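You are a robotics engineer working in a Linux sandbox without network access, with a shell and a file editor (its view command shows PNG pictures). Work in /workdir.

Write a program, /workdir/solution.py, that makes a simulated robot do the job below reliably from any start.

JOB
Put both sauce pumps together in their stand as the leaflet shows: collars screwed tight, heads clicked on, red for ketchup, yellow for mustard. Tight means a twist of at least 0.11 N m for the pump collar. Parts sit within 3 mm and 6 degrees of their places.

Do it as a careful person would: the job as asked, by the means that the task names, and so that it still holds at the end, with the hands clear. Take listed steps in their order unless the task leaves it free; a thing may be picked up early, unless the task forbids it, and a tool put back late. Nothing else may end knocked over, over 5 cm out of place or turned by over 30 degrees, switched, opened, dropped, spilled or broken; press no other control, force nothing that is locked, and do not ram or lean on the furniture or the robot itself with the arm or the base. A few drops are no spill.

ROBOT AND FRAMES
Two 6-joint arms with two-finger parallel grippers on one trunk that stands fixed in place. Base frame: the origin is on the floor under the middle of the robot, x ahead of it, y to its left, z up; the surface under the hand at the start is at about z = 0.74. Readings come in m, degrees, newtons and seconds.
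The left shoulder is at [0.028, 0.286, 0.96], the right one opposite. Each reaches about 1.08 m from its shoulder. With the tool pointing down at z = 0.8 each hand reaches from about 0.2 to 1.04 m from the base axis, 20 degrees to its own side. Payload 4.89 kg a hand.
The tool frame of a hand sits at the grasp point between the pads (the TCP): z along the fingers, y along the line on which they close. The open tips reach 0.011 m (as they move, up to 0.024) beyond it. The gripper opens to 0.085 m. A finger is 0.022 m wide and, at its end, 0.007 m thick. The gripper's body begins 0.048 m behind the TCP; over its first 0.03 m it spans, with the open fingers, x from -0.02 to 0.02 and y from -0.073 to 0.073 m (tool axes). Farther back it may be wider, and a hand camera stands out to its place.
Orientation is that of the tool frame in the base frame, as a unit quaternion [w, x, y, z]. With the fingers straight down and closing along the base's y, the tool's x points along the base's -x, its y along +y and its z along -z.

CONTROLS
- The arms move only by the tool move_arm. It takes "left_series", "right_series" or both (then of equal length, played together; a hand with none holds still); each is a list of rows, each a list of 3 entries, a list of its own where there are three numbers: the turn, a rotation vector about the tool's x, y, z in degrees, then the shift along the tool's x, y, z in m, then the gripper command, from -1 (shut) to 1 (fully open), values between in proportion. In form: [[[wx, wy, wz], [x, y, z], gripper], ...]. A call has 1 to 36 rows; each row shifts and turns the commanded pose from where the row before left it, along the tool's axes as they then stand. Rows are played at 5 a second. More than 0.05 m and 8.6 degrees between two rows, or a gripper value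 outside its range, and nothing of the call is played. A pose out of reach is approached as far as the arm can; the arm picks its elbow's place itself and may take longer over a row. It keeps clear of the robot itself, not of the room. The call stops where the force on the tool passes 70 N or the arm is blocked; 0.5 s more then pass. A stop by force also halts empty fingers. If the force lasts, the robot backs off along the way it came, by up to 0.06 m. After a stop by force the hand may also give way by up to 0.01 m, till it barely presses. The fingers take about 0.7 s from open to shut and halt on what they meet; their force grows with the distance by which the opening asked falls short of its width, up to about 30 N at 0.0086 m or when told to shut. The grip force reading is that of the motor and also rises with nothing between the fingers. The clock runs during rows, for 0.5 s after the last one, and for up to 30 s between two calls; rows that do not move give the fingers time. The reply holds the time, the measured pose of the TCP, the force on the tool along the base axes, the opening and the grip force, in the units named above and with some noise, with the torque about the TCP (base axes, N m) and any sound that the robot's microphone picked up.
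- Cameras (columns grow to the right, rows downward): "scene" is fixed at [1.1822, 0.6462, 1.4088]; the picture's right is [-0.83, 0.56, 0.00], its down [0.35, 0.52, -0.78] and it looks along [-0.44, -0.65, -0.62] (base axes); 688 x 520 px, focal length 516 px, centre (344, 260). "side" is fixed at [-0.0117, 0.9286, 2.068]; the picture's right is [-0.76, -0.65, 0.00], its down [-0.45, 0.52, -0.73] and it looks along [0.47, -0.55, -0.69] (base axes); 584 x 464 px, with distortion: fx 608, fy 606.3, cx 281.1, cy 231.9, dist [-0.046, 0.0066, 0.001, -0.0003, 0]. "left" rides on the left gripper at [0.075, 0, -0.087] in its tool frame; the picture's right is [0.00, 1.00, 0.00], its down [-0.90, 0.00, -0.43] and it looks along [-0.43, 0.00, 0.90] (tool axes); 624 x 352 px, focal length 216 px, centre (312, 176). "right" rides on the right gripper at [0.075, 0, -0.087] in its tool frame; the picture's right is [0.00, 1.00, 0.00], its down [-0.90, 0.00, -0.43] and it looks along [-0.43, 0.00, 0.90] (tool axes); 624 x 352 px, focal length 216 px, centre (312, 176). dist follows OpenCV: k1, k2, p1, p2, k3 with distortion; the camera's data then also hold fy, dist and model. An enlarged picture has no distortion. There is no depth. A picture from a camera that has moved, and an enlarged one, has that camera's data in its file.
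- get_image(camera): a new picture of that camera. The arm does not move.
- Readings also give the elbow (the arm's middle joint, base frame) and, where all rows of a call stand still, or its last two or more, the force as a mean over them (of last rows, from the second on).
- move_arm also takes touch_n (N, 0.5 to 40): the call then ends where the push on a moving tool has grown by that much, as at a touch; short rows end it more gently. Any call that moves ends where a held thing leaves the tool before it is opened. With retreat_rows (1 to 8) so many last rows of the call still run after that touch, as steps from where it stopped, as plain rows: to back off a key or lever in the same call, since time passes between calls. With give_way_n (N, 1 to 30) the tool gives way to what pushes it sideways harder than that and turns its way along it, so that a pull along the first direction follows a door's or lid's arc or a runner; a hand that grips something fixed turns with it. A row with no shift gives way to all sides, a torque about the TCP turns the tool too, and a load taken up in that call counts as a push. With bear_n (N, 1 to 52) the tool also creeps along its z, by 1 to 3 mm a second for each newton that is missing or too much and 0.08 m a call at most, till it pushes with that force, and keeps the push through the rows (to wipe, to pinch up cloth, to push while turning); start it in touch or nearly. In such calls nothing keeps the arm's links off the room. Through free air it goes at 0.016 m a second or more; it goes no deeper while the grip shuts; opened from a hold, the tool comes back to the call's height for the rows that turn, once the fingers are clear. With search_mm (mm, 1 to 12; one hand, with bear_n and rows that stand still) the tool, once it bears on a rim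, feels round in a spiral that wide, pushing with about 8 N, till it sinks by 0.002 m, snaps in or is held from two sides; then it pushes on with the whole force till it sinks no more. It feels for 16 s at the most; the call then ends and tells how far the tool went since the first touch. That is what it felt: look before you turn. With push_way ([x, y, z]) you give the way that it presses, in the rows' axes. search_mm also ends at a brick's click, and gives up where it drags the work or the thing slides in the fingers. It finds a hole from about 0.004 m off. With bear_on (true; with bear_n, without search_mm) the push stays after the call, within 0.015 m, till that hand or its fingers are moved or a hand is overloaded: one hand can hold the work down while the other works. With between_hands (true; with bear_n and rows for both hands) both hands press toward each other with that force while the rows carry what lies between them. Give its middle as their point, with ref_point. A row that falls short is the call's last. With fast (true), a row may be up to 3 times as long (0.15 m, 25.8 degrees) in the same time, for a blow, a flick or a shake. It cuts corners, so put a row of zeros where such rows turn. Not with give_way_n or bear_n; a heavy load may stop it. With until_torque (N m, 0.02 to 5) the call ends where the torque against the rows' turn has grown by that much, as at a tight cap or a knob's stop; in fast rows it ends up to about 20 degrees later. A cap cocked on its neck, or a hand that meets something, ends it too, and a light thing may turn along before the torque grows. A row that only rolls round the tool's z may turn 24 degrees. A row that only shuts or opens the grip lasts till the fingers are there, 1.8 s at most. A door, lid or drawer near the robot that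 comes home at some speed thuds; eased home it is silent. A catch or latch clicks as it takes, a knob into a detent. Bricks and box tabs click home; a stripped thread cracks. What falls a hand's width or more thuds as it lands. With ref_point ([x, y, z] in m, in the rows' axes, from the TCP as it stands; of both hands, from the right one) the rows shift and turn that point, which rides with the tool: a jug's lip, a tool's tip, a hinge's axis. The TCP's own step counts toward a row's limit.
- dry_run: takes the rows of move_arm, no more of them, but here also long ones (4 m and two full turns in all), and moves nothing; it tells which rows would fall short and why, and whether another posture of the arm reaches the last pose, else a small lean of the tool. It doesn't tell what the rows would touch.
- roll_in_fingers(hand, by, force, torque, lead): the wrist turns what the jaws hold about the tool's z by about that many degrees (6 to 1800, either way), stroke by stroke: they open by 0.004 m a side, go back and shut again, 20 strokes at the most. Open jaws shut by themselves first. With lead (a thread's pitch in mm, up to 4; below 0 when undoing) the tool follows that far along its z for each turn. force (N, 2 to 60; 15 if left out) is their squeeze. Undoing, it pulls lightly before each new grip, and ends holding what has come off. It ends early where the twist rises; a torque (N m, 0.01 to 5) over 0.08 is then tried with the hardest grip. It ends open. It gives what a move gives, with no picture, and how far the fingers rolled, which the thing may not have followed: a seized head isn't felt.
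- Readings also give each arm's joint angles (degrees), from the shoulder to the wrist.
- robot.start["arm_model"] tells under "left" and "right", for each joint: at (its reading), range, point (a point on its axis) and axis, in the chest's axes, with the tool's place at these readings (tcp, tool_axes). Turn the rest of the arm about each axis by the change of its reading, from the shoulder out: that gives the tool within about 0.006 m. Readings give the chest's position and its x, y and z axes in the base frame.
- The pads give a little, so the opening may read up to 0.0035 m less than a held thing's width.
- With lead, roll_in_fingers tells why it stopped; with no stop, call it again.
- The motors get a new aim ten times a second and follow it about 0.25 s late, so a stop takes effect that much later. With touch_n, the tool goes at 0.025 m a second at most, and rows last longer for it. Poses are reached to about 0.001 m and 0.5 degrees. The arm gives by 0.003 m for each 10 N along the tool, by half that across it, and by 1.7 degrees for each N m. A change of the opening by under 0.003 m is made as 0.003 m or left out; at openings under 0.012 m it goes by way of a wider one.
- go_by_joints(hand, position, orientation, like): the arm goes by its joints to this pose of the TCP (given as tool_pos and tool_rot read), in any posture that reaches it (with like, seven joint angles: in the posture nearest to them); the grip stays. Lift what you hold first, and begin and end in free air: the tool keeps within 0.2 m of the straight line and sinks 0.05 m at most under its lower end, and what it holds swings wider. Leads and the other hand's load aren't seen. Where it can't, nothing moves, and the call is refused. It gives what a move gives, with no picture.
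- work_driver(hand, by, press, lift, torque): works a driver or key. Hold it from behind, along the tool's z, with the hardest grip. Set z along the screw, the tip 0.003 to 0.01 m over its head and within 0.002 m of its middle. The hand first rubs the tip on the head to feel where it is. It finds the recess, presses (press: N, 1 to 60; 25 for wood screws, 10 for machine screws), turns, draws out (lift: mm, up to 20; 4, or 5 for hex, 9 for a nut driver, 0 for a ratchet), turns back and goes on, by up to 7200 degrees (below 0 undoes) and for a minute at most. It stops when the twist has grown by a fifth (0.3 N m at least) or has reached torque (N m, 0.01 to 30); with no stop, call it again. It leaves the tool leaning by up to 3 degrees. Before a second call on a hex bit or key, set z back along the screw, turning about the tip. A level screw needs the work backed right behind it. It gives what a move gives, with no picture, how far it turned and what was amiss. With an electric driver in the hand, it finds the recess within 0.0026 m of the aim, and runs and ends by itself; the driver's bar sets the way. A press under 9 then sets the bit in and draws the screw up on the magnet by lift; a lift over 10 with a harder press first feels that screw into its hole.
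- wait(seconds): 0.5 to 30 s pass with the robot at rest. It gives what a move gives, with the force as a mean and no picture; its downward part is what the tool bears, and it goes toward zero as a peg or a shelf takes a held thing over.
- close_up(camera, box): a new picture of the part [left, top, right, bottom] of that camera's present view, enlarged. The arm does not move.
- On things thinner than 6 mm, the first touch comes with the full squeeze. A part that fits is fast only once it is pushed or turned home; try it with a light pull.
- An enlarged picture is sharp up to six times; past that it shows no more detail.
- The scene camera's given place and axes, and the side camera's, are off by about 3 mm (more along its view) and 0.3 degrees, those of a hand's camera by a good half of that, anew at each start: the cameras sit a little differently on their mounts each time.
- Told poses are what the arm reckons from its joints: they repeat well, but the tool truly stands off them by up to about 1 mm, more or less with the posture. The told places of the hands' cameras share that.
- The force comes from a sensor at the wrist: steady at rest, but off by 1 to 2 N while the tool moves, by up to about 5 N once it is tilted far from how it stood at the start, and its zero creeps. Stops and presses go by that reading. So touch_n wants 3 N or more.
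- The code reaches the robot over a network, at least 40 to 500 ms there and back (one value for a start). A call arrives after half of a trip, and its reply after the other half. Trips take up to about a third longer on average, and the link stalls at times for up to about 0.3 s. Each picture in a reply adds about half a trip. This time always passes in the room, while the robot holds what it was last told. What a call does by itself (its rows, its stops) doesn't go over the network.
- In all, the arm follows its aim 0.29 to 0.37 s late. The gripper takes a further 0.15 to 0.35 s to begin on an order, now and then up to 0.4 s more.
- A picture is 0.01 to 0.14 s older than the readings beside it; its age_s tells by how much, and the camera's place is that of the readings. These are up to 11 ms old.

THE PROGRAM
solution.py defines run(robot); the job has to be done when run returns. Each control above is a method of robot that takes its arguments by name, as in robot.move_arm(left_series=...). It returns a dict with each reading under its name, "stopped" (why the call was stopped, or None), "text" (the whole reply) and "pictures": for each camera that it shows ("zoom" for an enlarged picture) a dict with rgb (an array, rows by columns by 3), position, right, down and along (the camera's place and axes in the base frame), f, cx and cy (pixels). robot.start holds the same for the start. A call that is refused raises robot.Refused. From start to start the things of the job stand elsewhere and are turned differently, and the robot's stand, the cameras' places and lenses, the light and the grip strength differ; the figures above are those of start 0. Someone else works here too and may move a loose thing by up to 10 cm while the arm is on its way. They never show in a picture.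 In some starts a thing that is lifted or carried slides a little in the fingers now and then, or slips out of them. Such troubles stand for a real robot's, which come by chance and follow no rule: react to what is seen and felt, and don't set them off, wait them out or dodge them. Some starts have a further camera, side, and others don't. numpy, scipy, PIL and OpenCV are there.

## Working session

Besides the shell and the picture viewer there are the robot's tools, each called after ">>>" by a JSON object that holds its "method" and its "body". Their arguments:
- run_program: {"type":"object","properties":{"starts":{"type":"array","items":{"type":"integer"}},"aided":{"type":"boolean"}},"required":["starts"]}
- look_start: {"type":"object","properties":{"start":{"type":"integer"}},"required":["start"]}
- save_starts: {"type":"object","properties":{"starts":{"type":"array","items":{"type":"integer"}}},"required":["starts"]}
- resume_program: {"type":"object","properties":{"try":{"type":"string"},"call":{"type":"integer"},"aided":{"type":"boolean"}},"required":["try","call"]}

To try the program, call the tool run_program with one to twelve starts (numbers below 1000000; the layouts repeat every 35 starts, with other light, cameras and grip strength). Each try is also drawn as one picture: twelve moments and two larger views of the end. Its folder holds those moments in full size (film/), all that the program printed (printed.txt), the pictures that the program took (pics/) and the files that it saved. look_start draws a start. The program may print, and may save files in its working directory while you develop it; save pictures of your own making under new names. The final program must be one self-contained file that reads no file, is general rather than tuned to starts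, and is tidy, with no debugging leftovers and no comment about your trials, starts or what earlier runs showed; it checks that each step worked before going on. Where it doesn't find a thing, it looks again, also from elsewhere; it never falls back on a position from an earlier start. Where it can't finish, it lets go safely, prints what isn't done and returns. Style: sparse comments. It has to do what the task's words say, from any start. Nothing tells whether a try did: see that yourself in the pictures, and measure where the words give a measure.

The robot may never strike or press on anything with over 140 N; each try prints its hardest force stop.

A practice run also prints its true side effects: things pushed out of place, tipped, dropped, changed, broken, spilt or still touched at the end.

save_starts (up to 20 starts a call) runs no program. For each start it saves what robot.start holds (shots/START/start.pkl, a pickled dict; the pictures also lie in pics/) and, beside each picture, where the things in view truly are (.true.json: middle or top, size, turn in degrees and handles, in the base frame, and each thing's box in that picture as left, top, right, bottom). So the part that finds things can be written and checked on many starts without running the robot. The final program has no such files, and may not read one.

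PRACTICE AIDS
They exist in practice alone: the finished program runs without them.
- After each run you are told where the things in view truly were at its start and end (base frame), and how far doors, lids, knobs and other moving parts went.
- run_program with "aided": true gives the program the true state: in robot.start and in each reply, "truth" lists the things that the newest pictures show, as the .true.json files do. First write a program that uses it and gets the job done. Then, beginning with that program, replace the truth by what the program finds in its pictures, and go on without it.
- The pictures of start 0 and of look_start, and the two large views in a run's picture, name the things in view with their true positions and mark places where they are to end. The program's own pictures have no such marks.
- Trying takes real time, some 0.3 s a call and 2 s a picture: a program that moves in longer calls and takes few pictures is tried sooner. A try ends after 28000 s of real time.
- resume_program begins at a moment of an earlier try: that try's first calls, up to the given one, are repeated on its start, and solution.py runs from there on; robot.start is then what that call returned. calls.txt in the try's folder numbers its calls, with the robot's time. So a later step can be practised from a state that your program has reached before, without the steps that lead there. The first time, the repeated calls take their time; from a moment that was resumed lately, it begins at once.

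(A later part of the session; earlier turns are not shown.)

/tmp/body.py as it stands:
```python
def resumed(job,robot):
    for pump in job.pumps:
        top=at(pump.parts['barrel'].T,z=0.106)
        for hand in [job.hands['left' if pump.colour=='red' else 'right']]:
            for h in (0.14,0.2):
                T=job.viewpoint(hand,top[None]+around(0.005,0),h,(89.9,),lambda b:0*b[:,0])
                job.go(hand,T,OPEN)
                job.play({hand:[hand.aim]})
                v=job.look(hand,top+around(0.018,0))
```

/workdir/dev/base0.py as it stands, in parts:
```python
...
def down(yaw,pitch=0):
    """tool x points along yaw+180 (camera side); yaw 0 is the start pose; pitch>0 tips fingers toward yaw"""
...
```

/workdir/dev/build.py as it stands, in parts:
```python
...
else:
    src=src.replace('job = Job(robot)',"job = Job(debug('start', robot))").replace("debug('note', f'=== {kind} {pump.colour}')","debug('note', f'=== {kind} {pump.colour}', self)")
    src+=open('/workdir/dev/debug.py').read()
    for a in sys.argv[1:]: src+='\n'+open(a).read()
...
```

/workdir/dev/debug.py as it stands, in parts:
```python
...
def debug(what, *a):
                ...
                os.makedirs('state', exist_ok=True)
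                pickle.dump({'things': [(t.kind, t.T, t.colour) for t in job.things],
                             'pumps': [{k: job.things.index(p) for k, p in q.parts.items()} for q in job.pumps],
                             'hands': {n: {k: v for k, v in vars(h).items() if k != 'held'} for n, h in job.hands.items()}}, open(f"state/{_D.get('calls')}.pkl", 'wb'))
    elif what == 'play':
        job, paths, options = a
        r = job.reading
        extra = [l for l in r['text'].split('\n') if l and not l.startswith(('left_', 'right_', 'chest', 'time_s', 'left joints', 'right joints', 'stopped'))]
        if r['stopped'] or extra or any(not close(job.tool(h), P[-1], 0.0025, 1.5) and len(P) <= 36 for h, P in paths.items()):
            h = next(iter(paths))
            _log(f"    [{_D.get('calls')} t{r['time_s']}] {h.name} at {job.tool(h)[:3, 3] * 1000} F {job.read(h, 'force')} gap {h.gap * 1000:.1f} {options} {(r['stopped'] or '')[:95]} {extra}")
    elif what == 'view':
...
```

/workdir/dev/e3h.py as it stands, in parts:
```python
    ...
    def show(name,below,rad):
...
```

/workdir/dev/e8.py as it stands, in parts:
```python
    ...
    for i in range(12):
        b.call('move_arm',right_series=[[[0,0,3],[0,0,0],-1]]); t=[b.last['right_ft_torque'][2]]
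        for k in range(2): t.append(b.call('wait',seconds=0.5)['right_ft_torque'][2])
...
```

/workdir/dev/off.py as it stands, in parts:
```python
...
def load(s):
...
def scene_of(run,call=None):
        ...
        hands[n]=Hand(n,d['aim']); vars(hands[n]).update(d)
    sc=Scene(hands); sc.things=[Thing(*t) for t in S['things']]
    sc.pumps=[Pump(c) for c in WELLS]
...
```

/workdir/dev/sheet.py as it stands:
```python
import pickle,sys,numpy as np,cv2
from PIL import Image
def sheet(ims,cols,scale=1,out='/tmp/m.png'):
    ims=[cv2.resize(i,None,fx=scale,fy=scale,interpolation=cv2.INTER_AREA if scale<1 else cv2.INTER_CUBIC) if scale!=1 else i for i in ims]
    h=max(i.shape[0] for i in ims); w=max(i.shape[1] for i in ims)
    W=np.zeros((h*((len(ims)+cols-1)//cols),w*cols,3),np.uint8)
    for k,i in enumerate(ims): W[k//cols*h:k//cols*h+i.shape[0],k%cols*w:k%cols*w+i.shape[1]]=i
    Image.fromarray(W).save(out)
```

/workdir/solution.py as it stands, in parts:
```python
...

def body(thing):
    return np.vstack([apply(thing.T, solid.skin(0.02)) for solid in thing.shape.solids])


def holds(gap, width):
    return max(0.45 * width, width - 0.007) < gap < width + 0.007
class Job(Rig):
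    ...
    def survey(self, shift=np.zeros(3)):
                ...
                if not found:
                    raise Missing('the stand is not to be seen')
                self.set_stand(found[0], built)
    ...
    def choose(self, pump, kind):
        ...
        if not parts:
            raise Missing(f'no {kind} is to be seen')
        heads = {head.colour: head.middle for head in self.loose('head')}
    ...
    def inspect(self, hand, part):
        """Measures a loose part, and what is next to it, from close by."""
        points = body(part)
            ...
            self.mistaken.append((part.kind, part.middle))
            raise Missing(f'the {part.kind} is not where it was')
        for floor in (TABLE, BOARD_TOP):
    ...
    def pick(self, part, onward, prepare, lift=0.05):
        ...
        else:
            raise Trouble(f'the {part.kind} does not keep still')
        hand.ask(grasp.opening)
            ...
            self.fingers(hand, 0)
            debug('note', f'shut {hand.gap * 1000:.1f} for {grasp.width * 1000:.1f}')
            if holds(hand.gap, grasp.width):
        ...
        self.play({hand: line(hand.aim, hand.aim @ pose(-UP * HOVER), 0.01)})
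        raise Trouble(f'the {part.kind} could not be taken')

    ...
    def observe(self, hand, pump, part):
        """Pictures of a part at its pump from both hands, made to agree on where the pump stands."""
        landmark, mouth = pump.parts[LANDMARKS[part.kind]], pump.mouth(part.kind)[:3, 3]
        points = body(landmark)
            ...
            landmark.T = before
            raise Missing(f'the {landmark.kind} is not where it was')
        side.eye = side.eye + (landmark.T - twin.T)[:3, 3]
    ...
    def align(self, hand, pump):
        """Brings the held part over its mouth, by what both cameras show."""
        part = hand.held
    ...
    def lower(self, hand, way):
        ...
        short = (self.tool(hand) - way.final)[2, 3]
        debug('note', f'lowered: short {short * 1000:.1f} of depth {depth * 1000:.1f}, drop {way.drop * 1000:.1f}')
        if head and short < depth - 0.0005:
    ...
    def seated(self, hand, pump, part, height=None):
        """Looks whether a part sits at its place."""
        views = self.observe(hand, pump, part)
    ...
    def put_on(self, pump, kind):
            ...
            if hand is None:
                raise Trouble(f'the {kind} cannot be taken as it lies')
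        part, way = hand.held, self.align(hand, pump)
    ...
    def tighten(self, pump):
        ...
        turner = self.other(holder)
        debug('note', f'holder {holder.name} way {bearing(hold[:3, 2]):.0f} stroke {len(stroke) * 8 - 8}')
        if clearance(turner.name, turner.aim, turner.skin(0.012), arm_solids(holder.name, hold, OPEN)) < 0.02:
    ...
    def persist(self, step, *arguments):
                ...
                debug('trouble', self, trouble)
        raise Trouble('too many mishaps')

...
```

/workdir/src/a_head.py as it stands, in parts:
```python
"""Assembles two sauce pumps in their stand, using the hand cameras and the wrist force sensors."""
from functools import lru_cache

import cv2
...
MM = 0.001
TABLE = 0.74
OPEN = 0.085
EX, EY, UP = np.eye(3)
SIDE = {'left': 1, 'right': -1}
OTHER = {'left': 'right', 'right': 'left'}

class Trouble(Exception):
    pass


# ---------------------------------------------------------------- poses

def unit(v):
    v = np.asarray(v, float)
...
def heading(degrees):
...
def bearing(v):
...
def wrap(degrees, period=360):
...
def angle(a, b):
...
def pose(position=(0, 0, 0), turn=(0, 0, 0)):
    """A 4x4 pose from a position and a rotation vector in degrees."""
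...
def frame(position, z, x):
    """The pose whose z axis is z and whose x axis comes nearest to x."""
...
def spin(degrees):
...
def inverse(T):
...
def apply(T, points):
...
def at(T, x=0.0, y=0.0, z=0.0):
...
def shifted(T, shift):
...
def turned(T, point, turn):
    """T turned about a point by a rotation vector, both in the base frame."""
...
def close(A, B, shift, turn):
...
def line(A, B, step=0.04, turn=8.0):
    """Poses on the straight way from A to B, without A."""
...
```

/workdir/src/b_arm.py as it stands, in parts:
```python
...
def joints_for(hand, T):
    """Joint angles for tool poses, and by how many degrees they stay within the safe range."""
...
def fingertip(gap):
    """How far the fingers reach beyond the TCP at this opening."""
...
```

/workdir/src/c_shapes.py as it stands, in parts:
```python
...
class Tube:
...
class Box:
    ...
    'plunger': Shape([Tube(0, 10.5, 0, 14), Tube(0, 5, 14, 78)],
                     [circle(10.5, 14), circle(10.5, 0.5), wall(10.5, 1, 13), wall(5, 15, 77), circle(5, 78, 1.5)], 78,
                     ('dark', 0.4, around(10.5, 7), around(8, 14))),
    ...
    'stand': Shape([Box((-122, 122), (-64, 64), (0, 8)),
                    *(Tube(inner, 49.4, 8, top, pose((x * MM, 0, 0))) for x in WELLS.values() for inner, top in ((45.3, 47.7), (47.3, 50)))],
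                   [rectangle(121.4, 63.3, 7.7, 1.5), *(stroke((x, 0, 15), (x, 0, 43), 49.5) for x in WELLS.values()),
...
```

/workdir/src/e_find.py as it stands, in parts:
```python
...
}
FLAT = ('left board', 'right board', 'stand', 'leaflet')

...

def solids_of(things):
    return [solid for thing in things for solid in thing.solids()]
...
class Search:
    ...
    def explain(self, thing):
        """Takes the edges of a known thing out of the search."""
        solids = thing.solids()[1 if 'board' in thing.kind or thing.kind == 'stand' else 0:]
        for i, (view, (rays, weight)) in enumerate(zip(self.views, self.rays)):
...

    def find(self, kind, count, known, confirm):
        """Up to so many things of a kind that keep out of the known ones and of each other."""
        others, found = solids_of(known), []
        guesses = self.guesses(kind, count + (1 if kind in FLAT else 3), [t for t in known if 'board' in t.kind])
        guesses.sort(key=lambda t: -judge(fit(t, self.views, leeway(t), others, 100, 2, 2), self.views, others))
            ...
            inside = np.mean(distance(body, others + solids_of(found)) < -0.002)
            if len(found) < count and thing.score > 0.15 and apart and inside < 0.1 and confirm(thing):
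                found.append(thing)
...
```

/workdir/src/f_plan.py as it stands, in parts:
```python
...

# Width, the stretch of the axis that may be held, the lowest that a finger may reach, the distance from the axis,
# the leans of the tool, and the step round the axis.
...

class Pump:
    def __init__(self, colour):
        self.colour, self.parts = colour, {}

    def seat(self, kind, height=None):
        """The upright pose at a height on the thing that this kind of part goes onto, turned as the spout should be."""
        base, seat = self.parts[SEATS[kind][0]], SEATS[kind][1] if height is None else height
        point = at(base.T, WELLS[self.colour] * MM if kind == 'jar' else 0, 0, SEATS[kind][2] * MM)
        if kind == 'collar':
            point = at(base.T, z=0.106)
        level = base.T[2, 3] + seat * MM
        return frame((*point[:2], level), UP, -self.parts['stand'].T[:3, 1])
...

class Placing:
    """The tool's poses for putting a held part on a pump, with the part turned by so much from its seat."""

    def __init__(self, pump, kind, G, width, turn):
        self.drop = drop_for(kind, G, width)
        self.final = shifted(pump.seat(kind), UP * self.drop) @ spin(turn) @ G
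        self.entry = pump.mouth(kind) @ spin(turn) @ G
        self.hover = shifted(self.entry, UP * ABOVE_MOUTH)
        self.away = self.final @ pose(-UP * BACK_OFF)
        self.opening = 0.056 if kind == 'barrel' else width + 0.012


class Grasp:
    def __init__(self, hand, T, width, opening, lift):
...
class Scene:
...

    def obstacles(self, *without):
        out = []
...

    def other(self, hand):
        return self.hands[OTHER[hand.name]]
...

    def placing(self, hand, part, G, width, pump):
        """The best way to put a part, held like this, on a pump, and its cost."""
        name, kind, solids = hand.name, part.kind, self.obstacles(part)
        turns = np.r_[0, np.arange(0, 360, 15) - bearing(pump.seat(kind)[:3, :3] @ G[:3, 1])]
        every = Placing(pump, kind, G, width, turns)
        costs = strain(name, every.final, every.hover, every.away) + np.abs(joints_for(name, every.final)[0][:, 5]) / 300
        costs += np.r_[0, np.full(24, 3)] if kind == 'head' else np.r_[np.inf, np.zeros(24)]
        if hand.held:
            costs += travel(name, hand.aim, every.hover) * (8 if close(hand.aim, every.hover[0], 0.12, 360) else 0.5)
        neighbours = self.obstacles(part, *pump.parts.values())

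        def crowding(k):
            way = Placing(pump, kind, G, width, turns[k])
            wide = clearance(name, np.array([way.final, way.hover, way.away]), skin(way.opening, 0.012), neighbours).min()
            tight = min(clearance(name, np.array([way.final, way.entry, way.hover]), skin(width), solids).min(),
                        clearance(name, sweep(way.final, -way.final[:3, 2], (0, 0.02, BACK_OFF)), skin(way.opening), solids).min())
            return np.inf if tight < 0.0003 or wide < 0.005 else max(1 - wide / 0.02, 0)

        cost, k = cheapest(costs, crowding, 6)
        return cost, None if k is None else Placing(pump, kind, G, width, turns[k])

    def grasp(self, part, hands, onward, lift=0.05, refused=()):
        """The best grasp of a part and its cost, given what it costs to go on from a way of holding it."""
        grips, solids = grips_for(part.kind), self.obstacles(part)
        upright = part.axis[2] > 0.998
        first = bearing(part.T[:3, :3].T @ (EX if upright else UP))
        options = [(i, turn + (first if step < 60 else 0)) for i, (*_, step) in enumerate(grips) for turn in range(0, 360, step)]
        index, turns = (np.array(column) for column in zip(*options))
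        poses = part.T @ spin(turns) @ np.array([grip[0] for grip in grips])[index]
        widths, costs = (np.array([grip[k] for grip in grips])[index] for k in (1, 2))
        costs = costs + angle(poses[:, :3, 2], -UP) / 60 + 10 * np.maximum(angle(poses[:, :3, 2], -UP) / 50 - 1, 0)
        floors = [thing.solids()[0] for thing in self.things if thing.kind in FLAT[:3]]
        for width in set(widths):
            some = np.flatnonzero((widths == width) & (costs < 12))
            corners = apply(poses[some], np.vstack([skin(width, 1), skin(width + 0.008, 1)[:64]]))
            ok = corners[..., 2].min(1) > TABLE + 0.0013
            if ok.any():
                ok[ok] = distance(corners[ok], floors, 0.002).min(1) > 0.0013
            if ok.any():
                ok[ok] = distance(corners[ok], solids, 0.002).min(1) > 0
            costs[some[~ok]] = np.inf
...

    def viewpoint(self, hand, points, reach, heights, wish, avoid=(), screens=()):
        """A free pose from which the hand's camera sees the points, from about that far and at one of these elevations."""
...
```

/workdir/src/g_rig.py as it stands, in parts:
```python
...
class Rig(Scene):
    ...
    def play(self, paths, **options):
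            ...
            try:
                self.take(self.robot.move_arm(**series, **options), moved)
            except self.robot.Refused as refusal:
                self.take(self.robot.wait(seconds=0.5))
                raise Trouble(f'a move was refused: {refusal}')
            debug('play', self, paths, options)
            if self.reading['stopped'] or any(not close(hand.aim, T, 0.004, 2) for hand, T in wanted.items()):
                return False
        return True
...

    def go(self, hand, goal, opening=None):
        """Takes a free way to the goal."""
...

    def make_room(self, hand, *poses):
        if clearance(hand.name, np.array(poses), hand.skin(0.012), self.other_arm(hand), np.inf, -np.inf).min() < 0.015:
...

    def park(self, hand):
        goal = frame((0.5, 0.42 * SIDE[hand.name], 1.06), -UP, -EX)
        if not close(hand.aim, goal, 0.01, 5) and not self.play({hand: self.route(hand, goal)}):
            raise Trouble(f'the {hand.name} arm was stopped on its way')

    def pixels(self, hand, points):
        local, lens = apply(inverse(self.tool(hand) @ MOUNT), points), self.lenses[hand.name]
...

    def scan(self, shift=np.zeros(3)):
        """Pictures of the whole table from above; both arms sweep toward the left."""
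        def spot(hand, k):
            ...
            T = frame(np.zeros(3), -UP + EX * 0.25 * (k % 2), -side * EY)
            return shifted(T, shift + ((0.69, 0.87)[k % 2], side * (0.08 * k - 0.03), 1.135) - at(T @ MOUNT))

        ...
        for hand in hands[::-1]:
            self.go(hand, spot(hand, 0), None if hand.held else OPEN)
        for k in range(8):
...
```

>>> {"method": "resume_program", "body": {"try": "018_start1", "call": 177}}

```text
start 1: the program ran to its end; ended at 347 s after 14 calls; force stops 0; side effects: none; picture: runs/020_start1/film.png
truly, at the start (base frame, m): sauce pump stand middle [0.654, -0.062, 0.765], turned -94.0 degrees; sauce jar middle [0.917, 0.373, 0.789], turned -56.0 degrees; steel jar cover middle [0.88, 0.175, 0.759], turned -90.0 degrees; pump barrel middle [0.792, 0.354, 0.801], turned -56.0 degrees; valve ball middle [0.725, 0.271, 0.756], turned -13.0 degrees; pump spring middle [0.675, 0.252, 0.773], turned -26.0 degrees; pump plunger middle [0.779, 0.118, 0.787], turned -5.0 degrees; sauce jar middle [0.873, -0.398, 0.79], turned -128.0 degrees; steel jar cover middle [0.847, -0.219, 0.759], turned -78.0 degrees; pump barrel middle [0.775, -0.41, 0.801], turned -90.0 degrees; valve ball middle [0.563, -0.316, 0.748], turned 132.0 degrees; pump spring middle [0.765, -0.22, 0.773], turned 159.0 degrees; pump plunger middle [0.715, -0.24, 0.787], turned -63.0 degrees; pump collar middle [0.73, 0.119, 0.756], turned 178.0 degrees; red pump head middle [0.709, 0.382, 0.753], turned -139.0 degrees; pump collar middle [0.716, -0.333, 0.756], turned 77.0 degrees
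truly, at the end (base frame, m): sauce pump stand middle [0.654, -0.062, 0.765], turned -94.0 degrees; sauce jar middle [0.658, -0.001, 0.79], turned -144.0 degrees; steel jar cover middle [0.658, -0.002, 0.838], turned -90.0 degrees; pump barrel middle [0.659, -0.002, 0.817], turned -165.0 degrees; valve ball middle [0.659, -0.002, 0.777], turned -14.0 degrees; pump spring middle [0.675, 0.252, 0.773], turned -26.0 degrees; pump plunger middle [0.779, 0.118, 0.787], turned -5.0 degrees; sauce jar middle [0.649, -0.122, 0.79], turned 7.0 degrees; steel jar cover middle [0.648, -0.122, 0.838], turned -108.0 degrees; pump barrel middle [0.649, -0.123, 0.817], turned 45.0 degrees; valve ball middle [0.563, -0.316, 0.748], turned 132.0 degrees; pump spring middle [0.765, -0.22, 0.773], turned 159.0 degrees; pump plunger middle [0.715, -0.24, 0.787], turned -63.0 degrees; pump collar middle [0.73, 0.119, 0.756], turned 178.0 degrees; red pump head middle [0.709, 0.382, 0.753], turned -139.0 degrees; pump collar middle [0.716, -0.333, 0.756], turned 77.0 degrees
```

```bash
cd /workdir; cat > dev/pics.py <<'E'
import sys,glob,os
sys.path.insert(0,'/workdir/dev')
from sheet import *
fs=[f for r in sys.argv[1].split(',') for f in sorted(glob.glob(f'/workdir/runs/{r}/pics/*_zoom.png'),key=lambda f:int(os.path.basename(f).split('_')[0]))]
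if len(sys.argv)>3: fs=eval('fs['+sys.argv[3]+']')
sheet([np.array(Image.open(f).convert('RGB')) for f in fs],int(sys.argv[2]),1 if int(sys.argv[2])<3 else 0.66)
E
python3 dev/pics.py 020_start1 2; python3 dev/resume.py 018_start2 166 /tmp/body.py
```

```text
1804 lines
```

View /tmp/m.png

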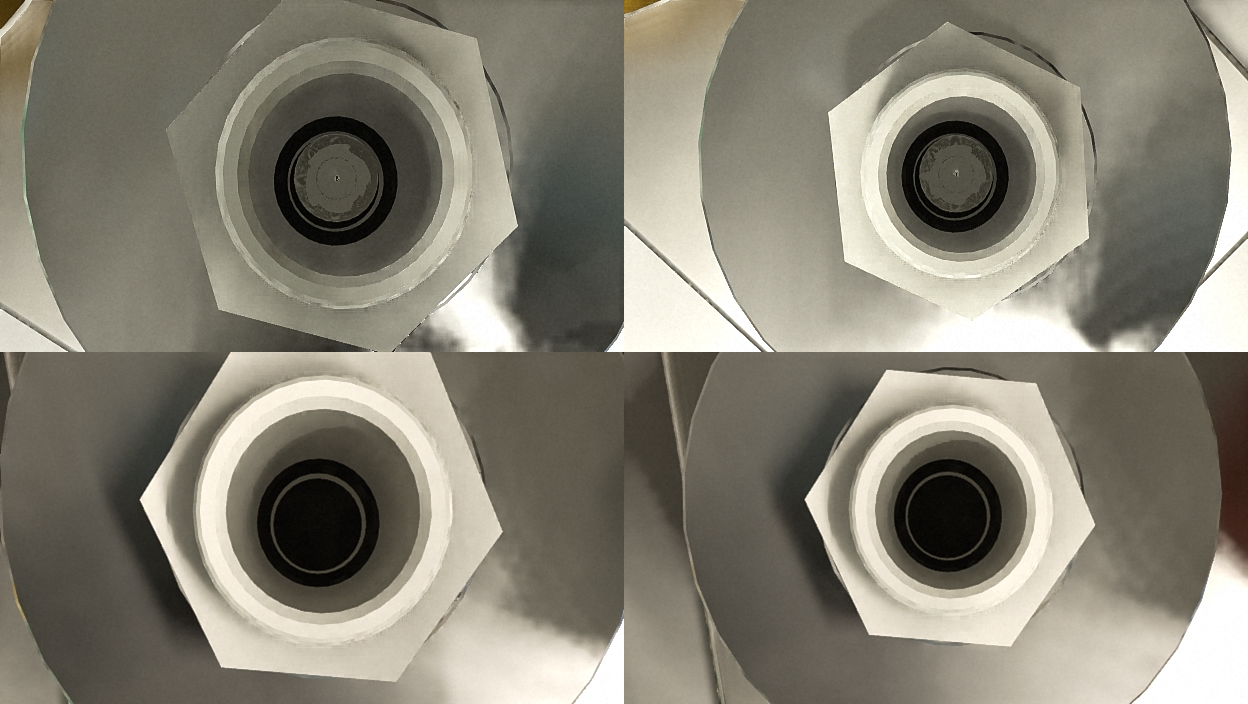

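>>> {"method": "resume_program", "body": {"try": "018_start2", "call": 166}}

```text
start 2: the program ran to its end; ended at 341 s after 14 calls; force stops 0; side effects: none; picture: runs/021_start2/film.png
truly, at the start (base frame, m): sauce pump stand middle [0.741, 0.009, 0.765], turned -98.0 degrees; sauce jar middle [0.874, 0.393, 0.79], turned -67.0 degrees; steel jar cover middle [0.88, 0.225, 0.759], turned -90.0 degrees; pump barrel middle [0.762, 0.328, 0.801], turned -105.0 degrees; valve ball middle [0.676, 0.173, 0.756], turned -146.0 degrees; pump spring middle [0.919, 0.298, 0.773], turned 158.0 degrees; pump plunger middle [0.767, 0.177, 0.787], turned -16.0 degrees; sauce jar middle [0.885, -0.416, 0.79], turned 161.0 degrees; steel jar cover middle [0.88, -0.225, 0.759], turned -90.0 degrees; pump barrel middle [0.699, -0.17, 0.801], turned 152.0 degrees; valve ball middle [0.846, -0.174, 0.756], turned 123.0 degrees; pump spring middle [0.751, -0.245, 0.773], turned 104.0 degrees; pump plunger middle [0.74, -0.292, 0.787], turned -54.0 degrees; pump collar middle [0.722, 0.254, 0.756], turned 8.0 degrees; red pump head middle [0.681, 0.374, 0.759], turned -43.0 degrees; pump collar middle [0.648, -0.244, 0.754], turned -21.0 degrees
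truly, at the end (base frame, m): sauce pump stand middle [0.741, 0.009, 0.765], turned -98.0 degrees; sauce jar middle [0.748, 0.07, 0.79], turned -174.0 degrees; steel jar cover middle [0.748, 0.07, 0.838], turned -88.0 degrees; pump barrel middle [0.747, 0.069, 0.817], turned 135.0 degrees; valve ball middle [0.747, 0.07, 0.777], turned -122.0 degrees; pump spring middle [0.746, 0.07, 0.812], turned 126.0 degrees; pump plunger middle [0.767, 0.177, 0.787], turned -16.0 degrees; sauce jar middle [0.732, -0.052, 0.79], turned -35.0 degrees; steel jar cover middle [0.731, -0.052, 0.838], turned 30.0 degrees; pump barrel middle [0.731, -0.052, 0.817], turned 105.0 degrees; valve ball middle [0.732, -0.052, 0.777], turned 103.0 degrees; pump spring middle [0.751, -0.245, 0.773], turned 104.0 degrees; pump plunger middle [0.74, -0.292, 0.787], turned -54.0 degrees; pump collar middle [0.722, 0.254, 0.756], turned 8.0 degrees; red pump head middle [0.681, 0.374, 0.759], turned -43.0 degrees; pump collar middle [0.648, -0.244, 0.754], turned -21.0 degrees
```

```bash
cd /workdir; python3 dev/pics.py 021_start2 2
```

```text
(no output)
```

View /tmp/m.png

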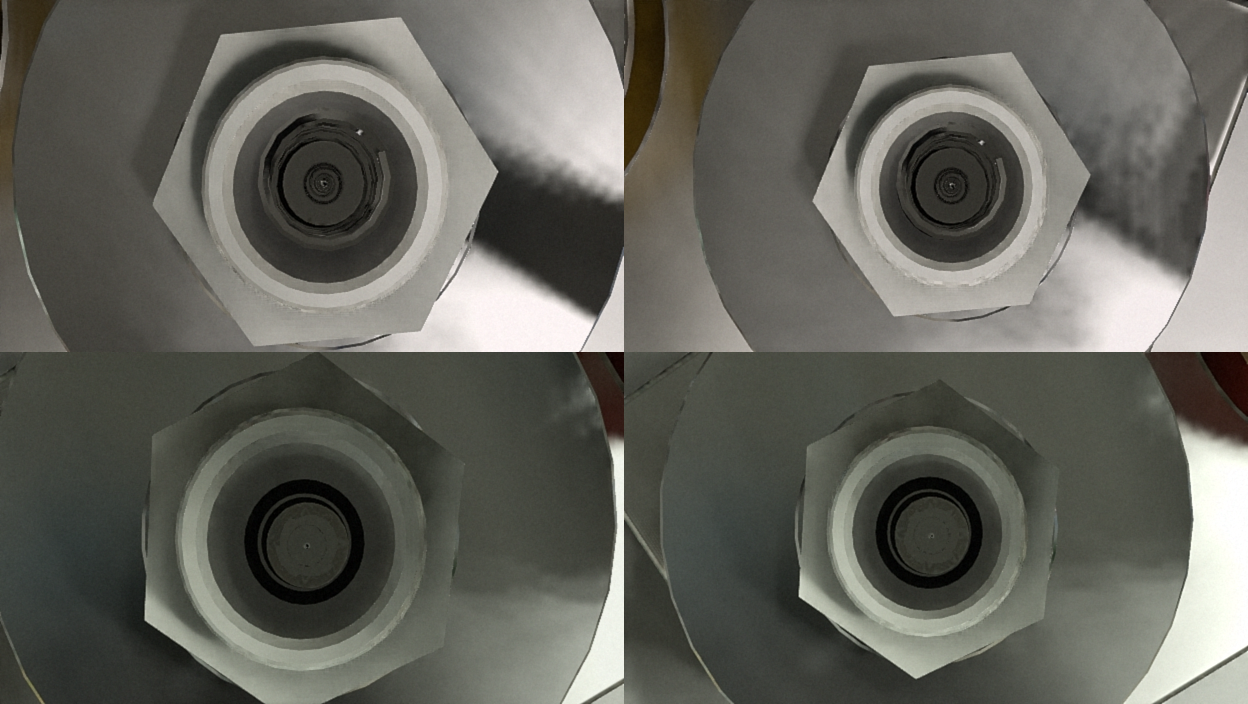

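```bash
cd /workdir; export OMP_NUM_THREADS=1 OPENBLAS_NUM_THREADS=1; cat > /tmp/t.py <<'E'
exec(open('/workdir/dev/off.py').read())
for run,src,call in (('020_start1','018_start1',177),('021_start2','018_start2',166)):
    sc=scene_of(src,call)
    fs=sorted(glob.glob(f'/workdir/runs/{run}/pics/*_zoom.json'),key=lambda f:int(os.path.basename(f).split('_')[0]))
    for i,f in enumerate(fs):
        p=json.load(open(f)); p['rgb']=np.array(Image.open(f[:-4]+'png').convert('RGB'))
        hand=sc.hands['left' if i<2 else 'right']; pump=sc.pumps[i//2]
        v=View(p,hand.mount_error,OPEN); b=Thing('barrel',pump.parts['barrel'].T)
        fit(b,[v],freedom((0.002,0.002,0),(0,0,5)),(),400)
        grey=v.rgb.mean(2)
        def ring(r,z,off=(0,0,0)): return sample(grey,v.project(apply(b.T,around(r*MM,z*MM,40))+off)[0][None])[0]
        offs=[np.array([x,y,0])*MM for x in np.arange(-1.5,1.6,0.25) for y in np.arange(-1.5,1.6,0.25)]
        wall=np.median(ring(11,55)); 
        print(run,i,f's{b.score:.2f} wall {wall:.0f} {np.median(ring(11,40)):.0f} {np.median(ring(11,80)):.0f} centre',np.median(np.r_[ring(2,20),ring(4,20),ring(5.5,20)]).round(),
              [ (r,round(min(np.percentile(ring(r,23,o),85) for o in offs))) for r in (9,9.5,10,10.5,11,11.5)])
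E
python3 /tmp/t.py
```

```text
020_start1 0 s0.67 wall 66 65 67 centre 78.0 [(9, 8), (9.5, 9), (10, 9), (10.5, 9), (11, 16), (11.5, 63)]
020_start1 1 s0.58 wall 72 71 81 centre 79.0 [(9, 8), (9.5, 10), (10, 10), (10.5, 11), (11, 22), (11.5, 70)]
020_start1 2 s0.72 wall 64 60 78 centre 9.0 [(9, 11), (9.5, 9), (10, 9), (10.5, 10), (11, 15), (11.5, 59)]
020_start1 3 s0.66 wall 68 66 79 centre 9.0 [(9, 11), (9.5, 10), (10, 10), (10.5, 11), (11, 24), (11.5, 65)]
021_start2 0 s0.73 wall 49 50 52 centre 48.0 [(9, 41), (9.5, 48), (10, 49), (10.5, 51), (11, 52), (11.5, 53)]
021_start2 1 s0.64 wall 48 47 53 centre 47.0 [(9, 42), (9.5, 47), (10, 50), (10.5, 50), (11, 51), (11.5, 50)]
021_start2 2 s0.55 wall 42 42 44 centre 50.0 [(9, 8), (9.5, 4), (10, 4), (10.5, 4), (11, 9), (11.5, 41)]
021_start2 3 s0.56 wall 49 49 52 centre 55.0 [(9, 10), (9.5, 5), (10, 5), (10.5, 5), (11, 18), (11.5, 48)]
```

```bash
cd /workdir; mkdir -p bak; cp -r src bak/src_018; python3 - <<'E'
def sub(p,a,b,n=1):
    s=open(p).read(); assert s.count(a)>=1,(p,a[:60]); open(p,'w').write(s.replace(a,b) if n==0 else s.replace(a,b,n))
def between(p,a,b,new):
    s=open(p).read(); i=s.index(a); j=s.index(b,i) if b else len(s); open(p,'w').write(s[:i]+new+s[j:])
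A='src/a_head.py'
sub(A,"from functools import lru_cache\n","from collections import namedtuple\nfrom contextlib import contextmanager, suppress\nfrom functools import lru_cache\nfrom itertools import cycle\n")
sub(A,"""class Trouble(Exception):
    pass
""","""class Trouble(Exception):
    \"\"\"A step did not work.\"\"\"


class Missing(Trouble):
    \"\"\"A thing is not where it was thought to be.\"\"\"
""")
C='src/c_shapes.py'
sub(C,"[circle(10.5, 14), circle(10.5, 0.5), wall(10.5, 1, 13), wall(5, 15, 77), circle(5, 78, 1.5)], 78,",
      "[circle(10.5, 14), circle(10.5, 1), wall(10.5, 2, 13), wall(5, 15, 76), circle(5, 77), circle(4, 78)], 78,")
sub(C,"""*(Tube(inner, 49.4, 8, top, pose((x * MM, 0, 0))) for x in WELLS.values() for inner, top in ((45.3, 47.7), (47.3, 50)))],""",
      """*(Tube(inner, 49.4, 8, top, pose((x * MM, 0, 0))) for x in WELLS.values() for inner, top in ((0, 42), (45.3, 47.7), (47.3, 50)))],""")
F='src/e_find.py'
sub(F,"FLAT = ('left board', 'right board', 'stand', 'leaflet')","FLOORS = ('left board', 'right board', 'stand')\nFLAT = (*FLOORS, 'leaflet')")
sub(F,"""solids = thing.solids()[1 if 'board' in thing.kind or thing.kind == 'stand' else 0:]""","""solids = thing.solids()[1 if thing.kind in FLOORS else 0:]""")
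sub(F,"[t for t in known if 'board' in t.kind])","[t for t in known if t.kind in FLOORS])")
sub(F,"""    def find(self, kind, count, known, confirm):""","""    def confirms(self, thing, others):
        \"\"\"Whether a known thing is still at its place.\"\"\"
        trial = fit(Thing(thing.kind, thing.T), self.views, leeway(thing), others, 100, 2, 2)
        there = judge(trial, self.views, others) > max(0.15, 0.65 * thing.score * (thing.kind not in FLAT))
        thing.T = trial.T if there else thing.T
        return there

    def find(self, kind, count, known, credible):""")
sub(F,"and confirm(thing):","and credible(thing):")

P='src/f_plan.py'
between(P,"# Width, the stretch of the axis","class Pump:",'''# Where a part may be gripped: its width there, that stretch of its axis, the lowest that a finger may reach, the leans
# of the tool, the step round the axis, and the grip's place off the axis, along and across the way the fingers close.
Zone = namedtuple('Zone', 'width bottom top lowest leans step along aside', defaults=(0, (), 15, 0, 0))
ZONES = {
    'jar': [Zone(4.6, 50, 85, 60, (0, 10, 20), along=r) for r in (42.25, -42.25)],
    'cover': [Zone(43, 10.5, 22, 11.5, (0, 10, 20, 30))],
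    'barrel': [Zone(39, 85, 94, 74, (0, 15, 30, 45), 60), Zone(28.6, 5, 84, 38, (45, 55, 65, 75, 87))],
    'ball': [Zone(16, 4, 12, -3, (0, 10, 20, 30), aside=aside) for aside in (0, 4, -4)],
    'spring': [Zone(20, 2, 50, 21, (0, 15, 30, 45, 55, 65, 75, 90))],
    'plunger': [Zone(10, 25, 78, 28, (0, 15, 30, 45, 55, 65, 75, 85, 95)), Zone(21, 1, 14)],
    'collar': [Zone(39, 1, 17, 1.5, (0, 10, 20, 30, 45))],
    'head': [Zone(33.6, 12, 22, 4.5, (0, 10, 20, 30, 45, 60, 75))],
}
LYING = {'barrel': 86, 'spring': 90, 'plunger': 94}
# In the leaflet's order: what a part goes onto, its height there, the height of the mouth that it enters,
# and the height that the fingers must stay above.
SEATS = {
    'jar': ('stand', 8, 50, 50), 'cover': ('jar', 79, 85, 85), 'barrel': ('cover', -63, 22, 22),
    'ball': ('barrel', 5, 106, 106), 'spring': ('barrel', 23, 106, 106), 'plunger': ('barrel', 73, 106, 106),
    'collar': ('barrel', 100.5, 151, 94), 'head': ('plunger', 67, 78, 40),
}
HOVER, ABOVE_MOUTH, BACK_OFF = 0.07, 0.014, 0.06
# The holding hand takes the cover's boss and the barrel's hexagon together. Heights are over the cover's foot.
HOLD_LEAN, HOLD_HEIGHT, HOLD_BACK, HOLD_AWAY, HOLD_OPENING = 79, 0.0248, 0.0125, 0.08, 0.062
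TURN_HEIGHT, TURN_AWAY, TURN_OPENING = 0.066, 0.055, 0.05


def finger_low(G, width):
    """The height on a part that the fingers reach down to, for a tool pose in the part's frame."""
    return apply(G, np.array([(x, 0, fingertip(width)) for x in (-0.011, 0.011)]))[..., 2].min(-1)


def drop_for(kind, G, width):
    _, seat, _, ledge = SEATS[kind]
    return np.maximum((ledge + 1.5 - seat) * MM - finger_low(G, width), 0)


@lru_cache(None)
def grips_for(kind, direct):
    """Ways to hold a part, but for the turn about its axis: the tool's pose, the width, a cost and the step.

    Direct ones let the part be put on its pump; the others only serve to move it.
    """
    out = []
    for zone in ZONES[kind]:
        width, length, stretch = zone.width * MM, zone.top - zone.bottom, np.arange(zone.bottom + 0.25, zone.top, 0.5)
        leans, lows = zone.leans, np.arange(zone.lowest, zone.top - 4, 1.5 if length < 20 else 5)
        if not direct:
            leans, lows = range(0, 181, 15), np.arange(zone.bottom - 10, zone.top, 4 if length < 20 else 9)
        for lean in sorted({sign * lean for lean in leans for sign in (1, -1)}):
            c, s = np.cos(np.radians(lean)), np.sin(np.radians(lean))
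            for reach in (2, 4, 6, 9) if lean % 180 else (6,):
                for height in lows + reach * c + 11 * abs(s):
                    across, depth = (stretch - height) * s, reach + (stretch - height) * c
                    touched = depth[(np.abs(across) < 9.5) & (depth > 1) & (depth < 30)]
                    contact = min(0.5 * len(touched) / min(length, 18), 1)
                    if contact > 0.35:
                        G = frame(np.array([zone.along, 0, height]) * MM, (0, s, -c), np.array([0, c, s]))
                        G = G @ pose((zone.aside * MM, 0, reach * MM - fingertip(width)))
                        cost = 3 * (1 - contact) ** 2 + 1.5 * max(1 - touched.max() / 18, 0) + abs(zone.aside) / 10
                        out.append((G, width, cost + direct * (abs(lean) / 40 + drop_for(kind, G, width) / 0.04), zone.step))
    if kind == 'plunger' and not direct:
        for reach in (0.002, 0.0035, 0.006):
            out += [(frame(UP * 0.039, EX, x) @ pose(UP * (reach - fingertip(0.078))), 0.078, 4 - 100 * reach, 15) for x in (EY, -EY)]
    return out


''')
between(P,"class Pump:","    def seat(self",'''class Pump:
    def __init__(self, colour):
        self.colour, self.parts, self.tight = colour, {}, False

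    def built(self):
        return [part for kind, part in self.parts.items() if kind != 'stand']

    def bears(self, thing):
        return np.linalg.norm((thing.middle - self.seat('jar')[:3, 3])[:2]) < 0.05

''')
between(P,"class Placing:","class Grasp:",'''class Placing:
    """The tool's poses for putting a part, held with the grip G, through a mouth to its seat."""

    def __init__(self, seat, mouth, G, opening, drop=0.0):
        self.opening, self.drop = opening, drop
        self.final, self.entry = shifted(seat @ G, UP * drop), mouth @ G
        self.hover = shifted(self.entry, UP * ABOVE_MOUTH)
        self.away = self.final @ pose(-UP * BACK_OFF)


''')
between(P,"    def obstacles(self","    def other(self",'''    def obstacles(self, *without, sunk=FLOOR_CREDIT):
        out = []
        for thing in self.things:
            if thing not in without and all(thing is not hand.held for hand in self.hands.values()):
                solids = thing.solids()
                if thing.kind in FLOORS:
                    solids[0] = shifted(solids[0][0], -UP * sunk), solids[0][1]
                out += solids
        return out

    def floor_room(self, points):
        """For sets of points, how far they stay above the table and off the boards, whose edges may be a little off."""
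        floors = [(thing.solids()[0][0], thing.shape.solids[0].half / MM + (1.5, 1.5, 0)) for thing in self.things if thing.kind in FLOORS]
        solids = [(T, Box(*zip(-half, half))) for T, half in floors]
        return np.minimum(distance(points, solids, 0.002), points[..., 2] - TABLE).min(-1)

''')
between(P,"    def placing(self","    def viewpoint(self",'''    def placing(self, hand, part, G, width, pump):
        """The cost of the best way to put a part, held like this, on a pump or else on a board, and that way."""
        name, kind, solids = hand.name, part.kind, self.obstacles(part)
        opening, drop, neighbours = min(max(width + 0.012, 0.056 * (kind == 'barrel')), OPEN), 0.0, solids
        if pump:
            turns = spin([0] if kind == 'head' else np.arange(0, 360, 15) - bearing(pump.seat(kind)[:3, :3] @ G[:3, 1]))
            seats, mouths, costs, drop = pump.seat(kind) @ turns, pump.mouth(kind) @ turns, 0, drop_for(kind, G, width)
            neighbours = self.obstacles(part, *pump.parts.values())
        else:
            seats, costs = self.free_spots(part, G, width)
            mouths = shifted(seats, UP * 0.019)
        every = Placing(seats, mouths, G, opening, drop)
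        costs = costs + strain(name, every.final, every.hover, every.away) + np.abs(joints_for(name, every.final)[0][:, 5]) / 300
        if hand.held:
            near = pump and np.linalg.norm((hand.aim - every.hover[0])[:3, 3]) < 0.12
            costs += travel(name, hand.aim, every.hover) * (8 if near else 0.5)

        def crowding(k):
            way = Placing(seats[k], mouths[k], G, opening, drop)
            wide = clearance(name, np.array([way.final, way.hover, way.away]), skin(opening, 0.012), neighbours).min()
            tight = min(clearance(name, np.array([way.final, way.entry, way.hover]), skin(width), solids).min(),
                        clearance(name, sweep(way.final, -way.final[:3, 2], (0, 0.02, BACK_OFF)), skin(opening), solids).min())
            return np.inf if tight < 0.0003 or wide < 0.005 else max(1 - wide / 0.02, 0)

        cost, k = cheapest(costs, crowding, 6)
        return cost, None if k is None else Placing(seats[k], mouths[k], G, opening, drop)

    def free_spots(self, part, G, width):
        """Poses in which a part, held like this, may be stood or laid on a board, and their costs."""
        grid = np.array([(x, y, 0.008) for x in np.linspace(-0.08, 0.08, 5) for y in np.linspace(-0.06, 0.06, 3)])
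        spots = np.vstack([apply(thing.T, grid) for thing in self.things if thing.kind in FLOORS[:2]] or [grid])
        room = distance(spots[:, None] + np.outer((0.01, 0.04, 0.08), UP), self.obstacles(part, sunk=1), 0.12).min(1)
        turns, seats, costs = [np.eye(4)], [], []
        if part.kind in LYING:
            turns.append(min(rests(LYING[part.kind], 360, range(0, 360, 10)), key=lambda T: (T @ G)[2, 2]))
        for lying, turn in enumerate(turns):
            thing = Thing(part.kind, turn)
            turn = shifted(turn, -thing.middle * (1, 1, 0) - UP * lowest(thing))
            fits = apply(turn @ G, skin(width))[:, 2].min() > 0 and (room > np.abs(body(Thing(part.kind, turn))[:, :2]).max() + 0.008)
            seats += [shifted(spin(np.arange(0, 360, 30)) @ turn, spot) for spot in spots]
            costs += [np.where(fits, 4 * (1 - room / 0.12) + lying, np.inf).repeat(12)]
        return np.vstack(seats), np.concatenate(costs)

    def grasp(self, part, hands, pump, lift=0.05, refused=()):
        """The best grasp of a part that is to go on a pump, or else on a board, if there is any."""
        grips, solids = grips_for(part.kind, pump is not None), self.obstacles(part)
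        upright = part.axis[2] > 0.998
        first = bearing(part.T[:3, :3].T @ (EX if upright else UP))
        options = [(i, turn + first * (step < 60)) for i, (*_, step) in enumerate(grips)
                   for turn in np.arange(0, 360, step if upright or step == 60 else step / 2)]
        index, turns = (np.array(column) for column in zip(*options))
        poses = part.T @ spin(turns) @ np.array([grip[0] for grip in grips])[index]
        widths, costs = (np.array([grip[k] for grip in grips])[index] for k in (1, 2))
        slant = angle(poses[:, :3, 2], -UP)
        costs = np.where(slant < 90, costs + slant / 60 + 10 * np.maximum(slant / 50 - 1, 0), np.inf)
        for width in set(widths):
            for points, test in ((skin(width, 1), lambda p: self.floor_room(p) > 0.0013),
                                 (skin(min(width + 0.008, OPEN), 0.03), lambda p: distance(p, solids, 0.002).min(1) > 0)):
                some = np.flatnonzero((widths == width) & (costs < np.inf))
                for chunk in np.array_split(some, len(some) // 2000 + 1) if len(some) else []:
                    costs[chunk[~test(apply(poses[chunk], points))]] = np.inf
        keep = np.flatnonzero(costs < np.inf)
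        options = [(hand, k) for hand in hands for k in keep]
        totals = [costs[keep] + strain(hand.name, poses[keep], poses[keep] @ pose(-UP * HOVER), shifted(poses[keep], UP * lift))
                  + 0.8 * np.clip(0.5 - 4 * SIDE[hand.name] * part.T[1, 3], 0, 3)
                  + travel(hand.name, hand.aim, poses[keep] @ pose(-UP * HOVER)) * (1 if len(hands) > 1 else 6) for hand in hands]
        onward, found = {}, {}

        def crowding(n):
            hand, k = options[n]
            T, width, key = poses[k], widths[k], (hand.name, index[k], turns[k] if part.kind == 'head' else 0)
            if onward.get(key) == np.inf or any(close(T, R, 0.01, 12) for R in refused):
                return np.inf
            if distance(apply(T, skin(width + 0.002)), part.solids()).min() < -0.0005:
                return np.inf
            way_in, best = sweep(T, -T[:3, 2], (0, 0.01, 0.022, 0.035, 0.05, HOVER)), np.inf
            for opening in np.minimum(width + np.array([0.016, 0.008]), OPEN):
                fingers = apply(T, np.vstack([skin(width, 0.004), skin(opening, 0.004)]))
                if self.floor_room(fingers) > 0.0013 and distance(apply(way_in, skin(opening)), part.solids()).min() > 0.002:
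                    room = clearance(hand.name, way_in, skin(opening), solids).min()
                    cost = 2.5 * max(1 - room / 0.006, 0) + 0.5 * (opening < width + 0.01)
                    if room > 0 and cost < best:
                        best, found[n] = cost, Grasp(hand, T, width, opening, lift)
                    if best < 0.5:
                        break
            if best == np.inf or clearance(hand.name, sweep(T, UP, np.linspace(0, lift, 5)), skin(width), solids).min() < 0:
                return np.inf
            if key not in onward:
                onward[key] = self.placing(hand, part, inverse(part.T) @ T, width, pump)[0]
            return best + onward[key]

        return found.get(cheapest(np.concatenate(totals), crowding)[1])

''')
between(P,"    def viewpoint(self",None,'''    def viewpoint(self, hand, points, reach, heights, square_to=np.zeros(3), avoid=(), screens=()):
        """A free pose from which the hand's camera sees the points, from about that far and at one of these elevations."""
        target, solids, other_arm, name = points.mean(0), self.obstacles(), self.other_arm(hand), hand.name
        shade = solids_of([t for t in self.things if t.kind in ('leaflet', 'jar', 'barrel', 'cover') and t is not self.other(hand).held])
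        grid = np.meshgrid(np.arange(0, 360, 20), heights, (-0.6, 0, 0.6), np.arange(0, 360, 30), (1, 0.75, 1.3))
        way, height, side, roll, scale = (values.ravel() for values in grid)
        back = heading(way) * np.cos(np.radians(height))[:, None] + np.outer(np.sin(np.radians(height)), UP)
        in_camera = frame(np.zeros(3), np.c_[side, np.full(len(side), -0.3), np.ones(len(side))], EX)
        poses = frame(target + reach * scale[:, None] * back, -back, heading(way + 90)) @ spin(roll) @ inverse(MOUNT @ in_camera)
        costs = strain(name, poses) + 2 * travel(name, hand.aim, poses) + angle(poses[:, :3, 2], -UP) / 90 + (scale != 1)
        costs += 5 * (np.abs(heading(way) @ unit(square_to * (1, 1, 0))) - 0.4) ** 2 + (height - heights[0]) ** 2 / 1000

        @lru_cache(None)
        def unseen(*eye):
            return np.mean(blocked(points, np.array(eye), shade + list(screens), 0.001))

        def trouble(k):
            hidden = unseen(*at(poses[k] @ MOUNT).round(4))
            if hidden > 0.7 or clearance(name, poses[k], hand.skin(0.012), solids) < 0.025:
                return np.inf
            if clearance(name, poses[k], hand.skin(0.02), avoid) < 0.025:
                return np.inf
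            return 4 * hidden + 2 * (clearance(name, poses[k], hand.skin(0.02), other_arm) < 0.025)

        k = cheapest(costs, trouble, 150)[1]
        if k is None:
            raise Trouble(f'the {name} camera has no view')
        return poses[k]

    def wrench(self, pump):
        """Which hand holds the barrel from the side and where, and the poses for a stroke of the other on the collar."""
        axis, ways = pump.parts['cover'].T[:3, 3], np.arange(0, 360, 10)
        level = heading(ways) * np.sin(np.radians(HOLD_LEAN)) - UP * np.cos(np.radians(HOLD_LEAN))
        holds = frame(axis + UP * HOLD_HEIGHT - level * HOLD_BACK, level, -UP)
        options = [(hand, T) for hand in self.hands.values() for T in holds]
        costs = [strain(hand.name, T, T @ pose(-UP * HOLD_AWAY)) + travel(hand.name, hand.aim, T) for hand, T in options]
        solids, strokes = self.obstacles(*pump.built()), {}

        def crowding(k):
            holder, hold = options[k]
            room = clearance(holder.name, sweep(hold, -hold[:3, 2], (0, 0.04, HOLD_AWAY)), skin(HOLD_OPENING), solids).min()
            if room < 0.003:
                return np.inf
            name = OTHER[holder.name]
            middle = frame(axis + UP * TURN_HEIGHT, -UP, -EX)
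            rolls = middle @ spin(SIDE[name] * joints_for(name, middle)[0][5] + np.arange(-160, 161, 8))
            arm, above = arm_solids(holder.name, hold, 0.044), shifted(rolls, UP * TURN_AWAY)
            free = np.isfinite(strain(name, rolls, above))
            for poses in (rolls, above):
                free &= clearance(name, poses, skin(TURN_OPENING, 0.012), solids + arm[12:]) > 0.012
                free &= clearance(name, poses, skin(TURN_OPENING, 0.012), arm[8:12]) > 0.002
            stroke = max(np.split(np.arange(len(free)), np.flatnonzero(~free)), key=len)[1:32]
            strokes[k] = rolls[stroke]
            return np.inf if len(stroke) < 9 else 2 * max(1 - room / 0.02, 0) + 20 / len(stroke) - 0.64

        k = cheapest(np.array(costs), crowding)[1]
        if k is None:
            raise Trouble('no room for two hands at the pump')
        return *options[k], strokes[k]
''')
sub(F,"def solids_of(things):","""def body(thing):
    return np.vstack([apply(thing.T, solid.skin(0.02)) for solid in thing.shape.solids])


def solids_of(things):""")

G='src/g_rig.py'
sub(G,"""            if hand.held:
                hand.held.T = now @ inverse(hand.hold)
""","""            if hand.held:
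                hand.held.T = now @ inverse(hand.hold)
        for hand in self.hands.values():
            if hand.held and hand.gap < min(0.4 * hand.width, 0.004):
                part, hand.held = hand.held, None
                self.things.remove(part)
                raise Missing(f'the {part.kind} has slipped out')
""")
sub(G,"""            try:
                self.take(self.robot.move_arm(**series, **options), moved)
            except self.robot.Refused as refusal:
                self.take(self.robot.wait(seconds=0.5))
                raise Trouble(f'a move was refused: {refusal}')
            debug('play', self, paths, options)
""","""            try:
                reading = self.robot.move_arm(**series, **options)
            except self.robot.Refused as refusal:
                self.take(self.robot.wait(seconds=0.5))
                raise Trouble(f'a move was refused: {refusal}')
            debug('play', self, paths, options, reading)
            self.take(reading, moved)
""")
sub(G,"""    def go(self, hand, goal, opening=None):""","""    def back_off(self, hand, opening, length):
        \"\"\"Opens the fingers and draws them straight back.\"\"\"
        hand.held = None
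        self.fingers(hand, opening)
        clear, away = hand.aim @ pose(-UP * 0.02), hand.aim @ pose(-UP * length)
        self.play({hand: line(hand.aim, clear, 0.005) + line(clear, away, 0.02) + [away]})

    def go(self, hand, goal, opening=None):""")
sub(G,"def scan(self, shift=np.zeros(3)):","def scan(self, shift):")
sub(G,"self.go(hand, spot(hand, 0), None if hand.held else OPEN)","self.go(hand, spot(hand, 0))")
sub(G,"shifted(T, shift + ((0.69","shifted(T, np.array(shift) + ((0.69")
D='dev/debug.py'
sub(D,"""        job, paths, options = a
        r = job.reading
""","""        job, paths, options, r = a
        job.reading = r
""")
sub(D,"gap {h.gap * 1000:.1f} {options} {(r['stopped'] or '')[:95]} {extra}","gap {job.read(h, 'finger_gap') * 1000:.1f} {options} {(r['stopped'] or '')[:70]} {extra}")
sub(D,"""pickle.dump({'things': [(t.kind, t.T, t.colour) for t in job.things],
                             'pumps'""","""pickle.dump({'things': [(t.kind, t.T, t.colour, t.score) for t in job.things],
                             'pumps'""")
sub('dev/off.py',"sc.things=[Thing(*t) for t in S['things']]","sc.things=[Thing(*t[:3]) for t in S['things']]")
E
cat > src/h_job.py <<'E'
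# ---------------------------------------------------------------- the job

SEARCH_ORDER = (*FLAT, 'jar', 'cover', 'head', 'barrel', 'collar', 'plunger', 'spring', 'ball')
SCAN_SHIFTS = ((0, 0, 0), (-0.06, 0.04, 0), (-0.12, -0.04, 0))
LANDMARKS = {'jar': 'stand', 'cover': 'jar', 'barrel': 'cover', 'ball': 'barrel', 'spring': 'barrel', 'plunger': 'barrel',
             'collar': 'barrel', 'head': 'cover'}
PROBES = np.vstack([around(0.0012, 0, 6), around(0.0023, 0, 12)])
PITCH, TIGHT, TIGHT_HEIGHT = 0.003, 0.18, 94.5
ATTEMPTS = 9


def holds(gap, width):
    return max(0.45 * width, width - 0.007) < gap < width + 0.007


class Job(Rig):
    def __init__(self, robot):
        super().__init__(robot)
        self.pumps = [Pump(colour) for colour in WELLS]
        self.mistaken, self.refused, self.shifts = [], [], cycle(SCAN_SHIFTS)

    def loose(self, *kinds):
        taken = [part for pump in self.pumps for part in pump.built()] + [hand.held for hand in self.hands.values()]
        return [thing for thing in self.things if thing.kind in kinds and thing not in taken]

    def others(self, *without):
        return solids_of([thing for thing in self.things if thing not in without])

    def nearest_hand(self, point):
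        return self.hands['left' if point[1] > 0 else 'right']

    # ------------------------------------------------------------ looking round

    def survey(self):
        """Finds everything that is neither held nor on a pump, and tells whether that was all."""
        search = Search(self.scan(next(self.shifts)), (0.44, -0.64), (1.12, 0.64))
        built = [part for pump in self.pumps for part in pump.built()]
        held = [hand.held for hand in self.hands.values() if hand.held]
        known = [thing for thing in self.loose(*SEARCH_ORDER) if search.confirms(thing, self.others(thing))]
        for thing in known + built:
            search.explain(thing)

        def credible(thing):
            return not any(kind == thing.kind and np.linalg.norm(thing.middle - place) < 0.008 for kind, place in self.mistaken)

        for kind in SEARCH_ORDER:
            count = (1 if kind in FLAT else 2) - sum(thing.kind == kind for thing in known + held)
            known += search.find(kind, count, known, credible) if count else []
            if kind == 'stand':
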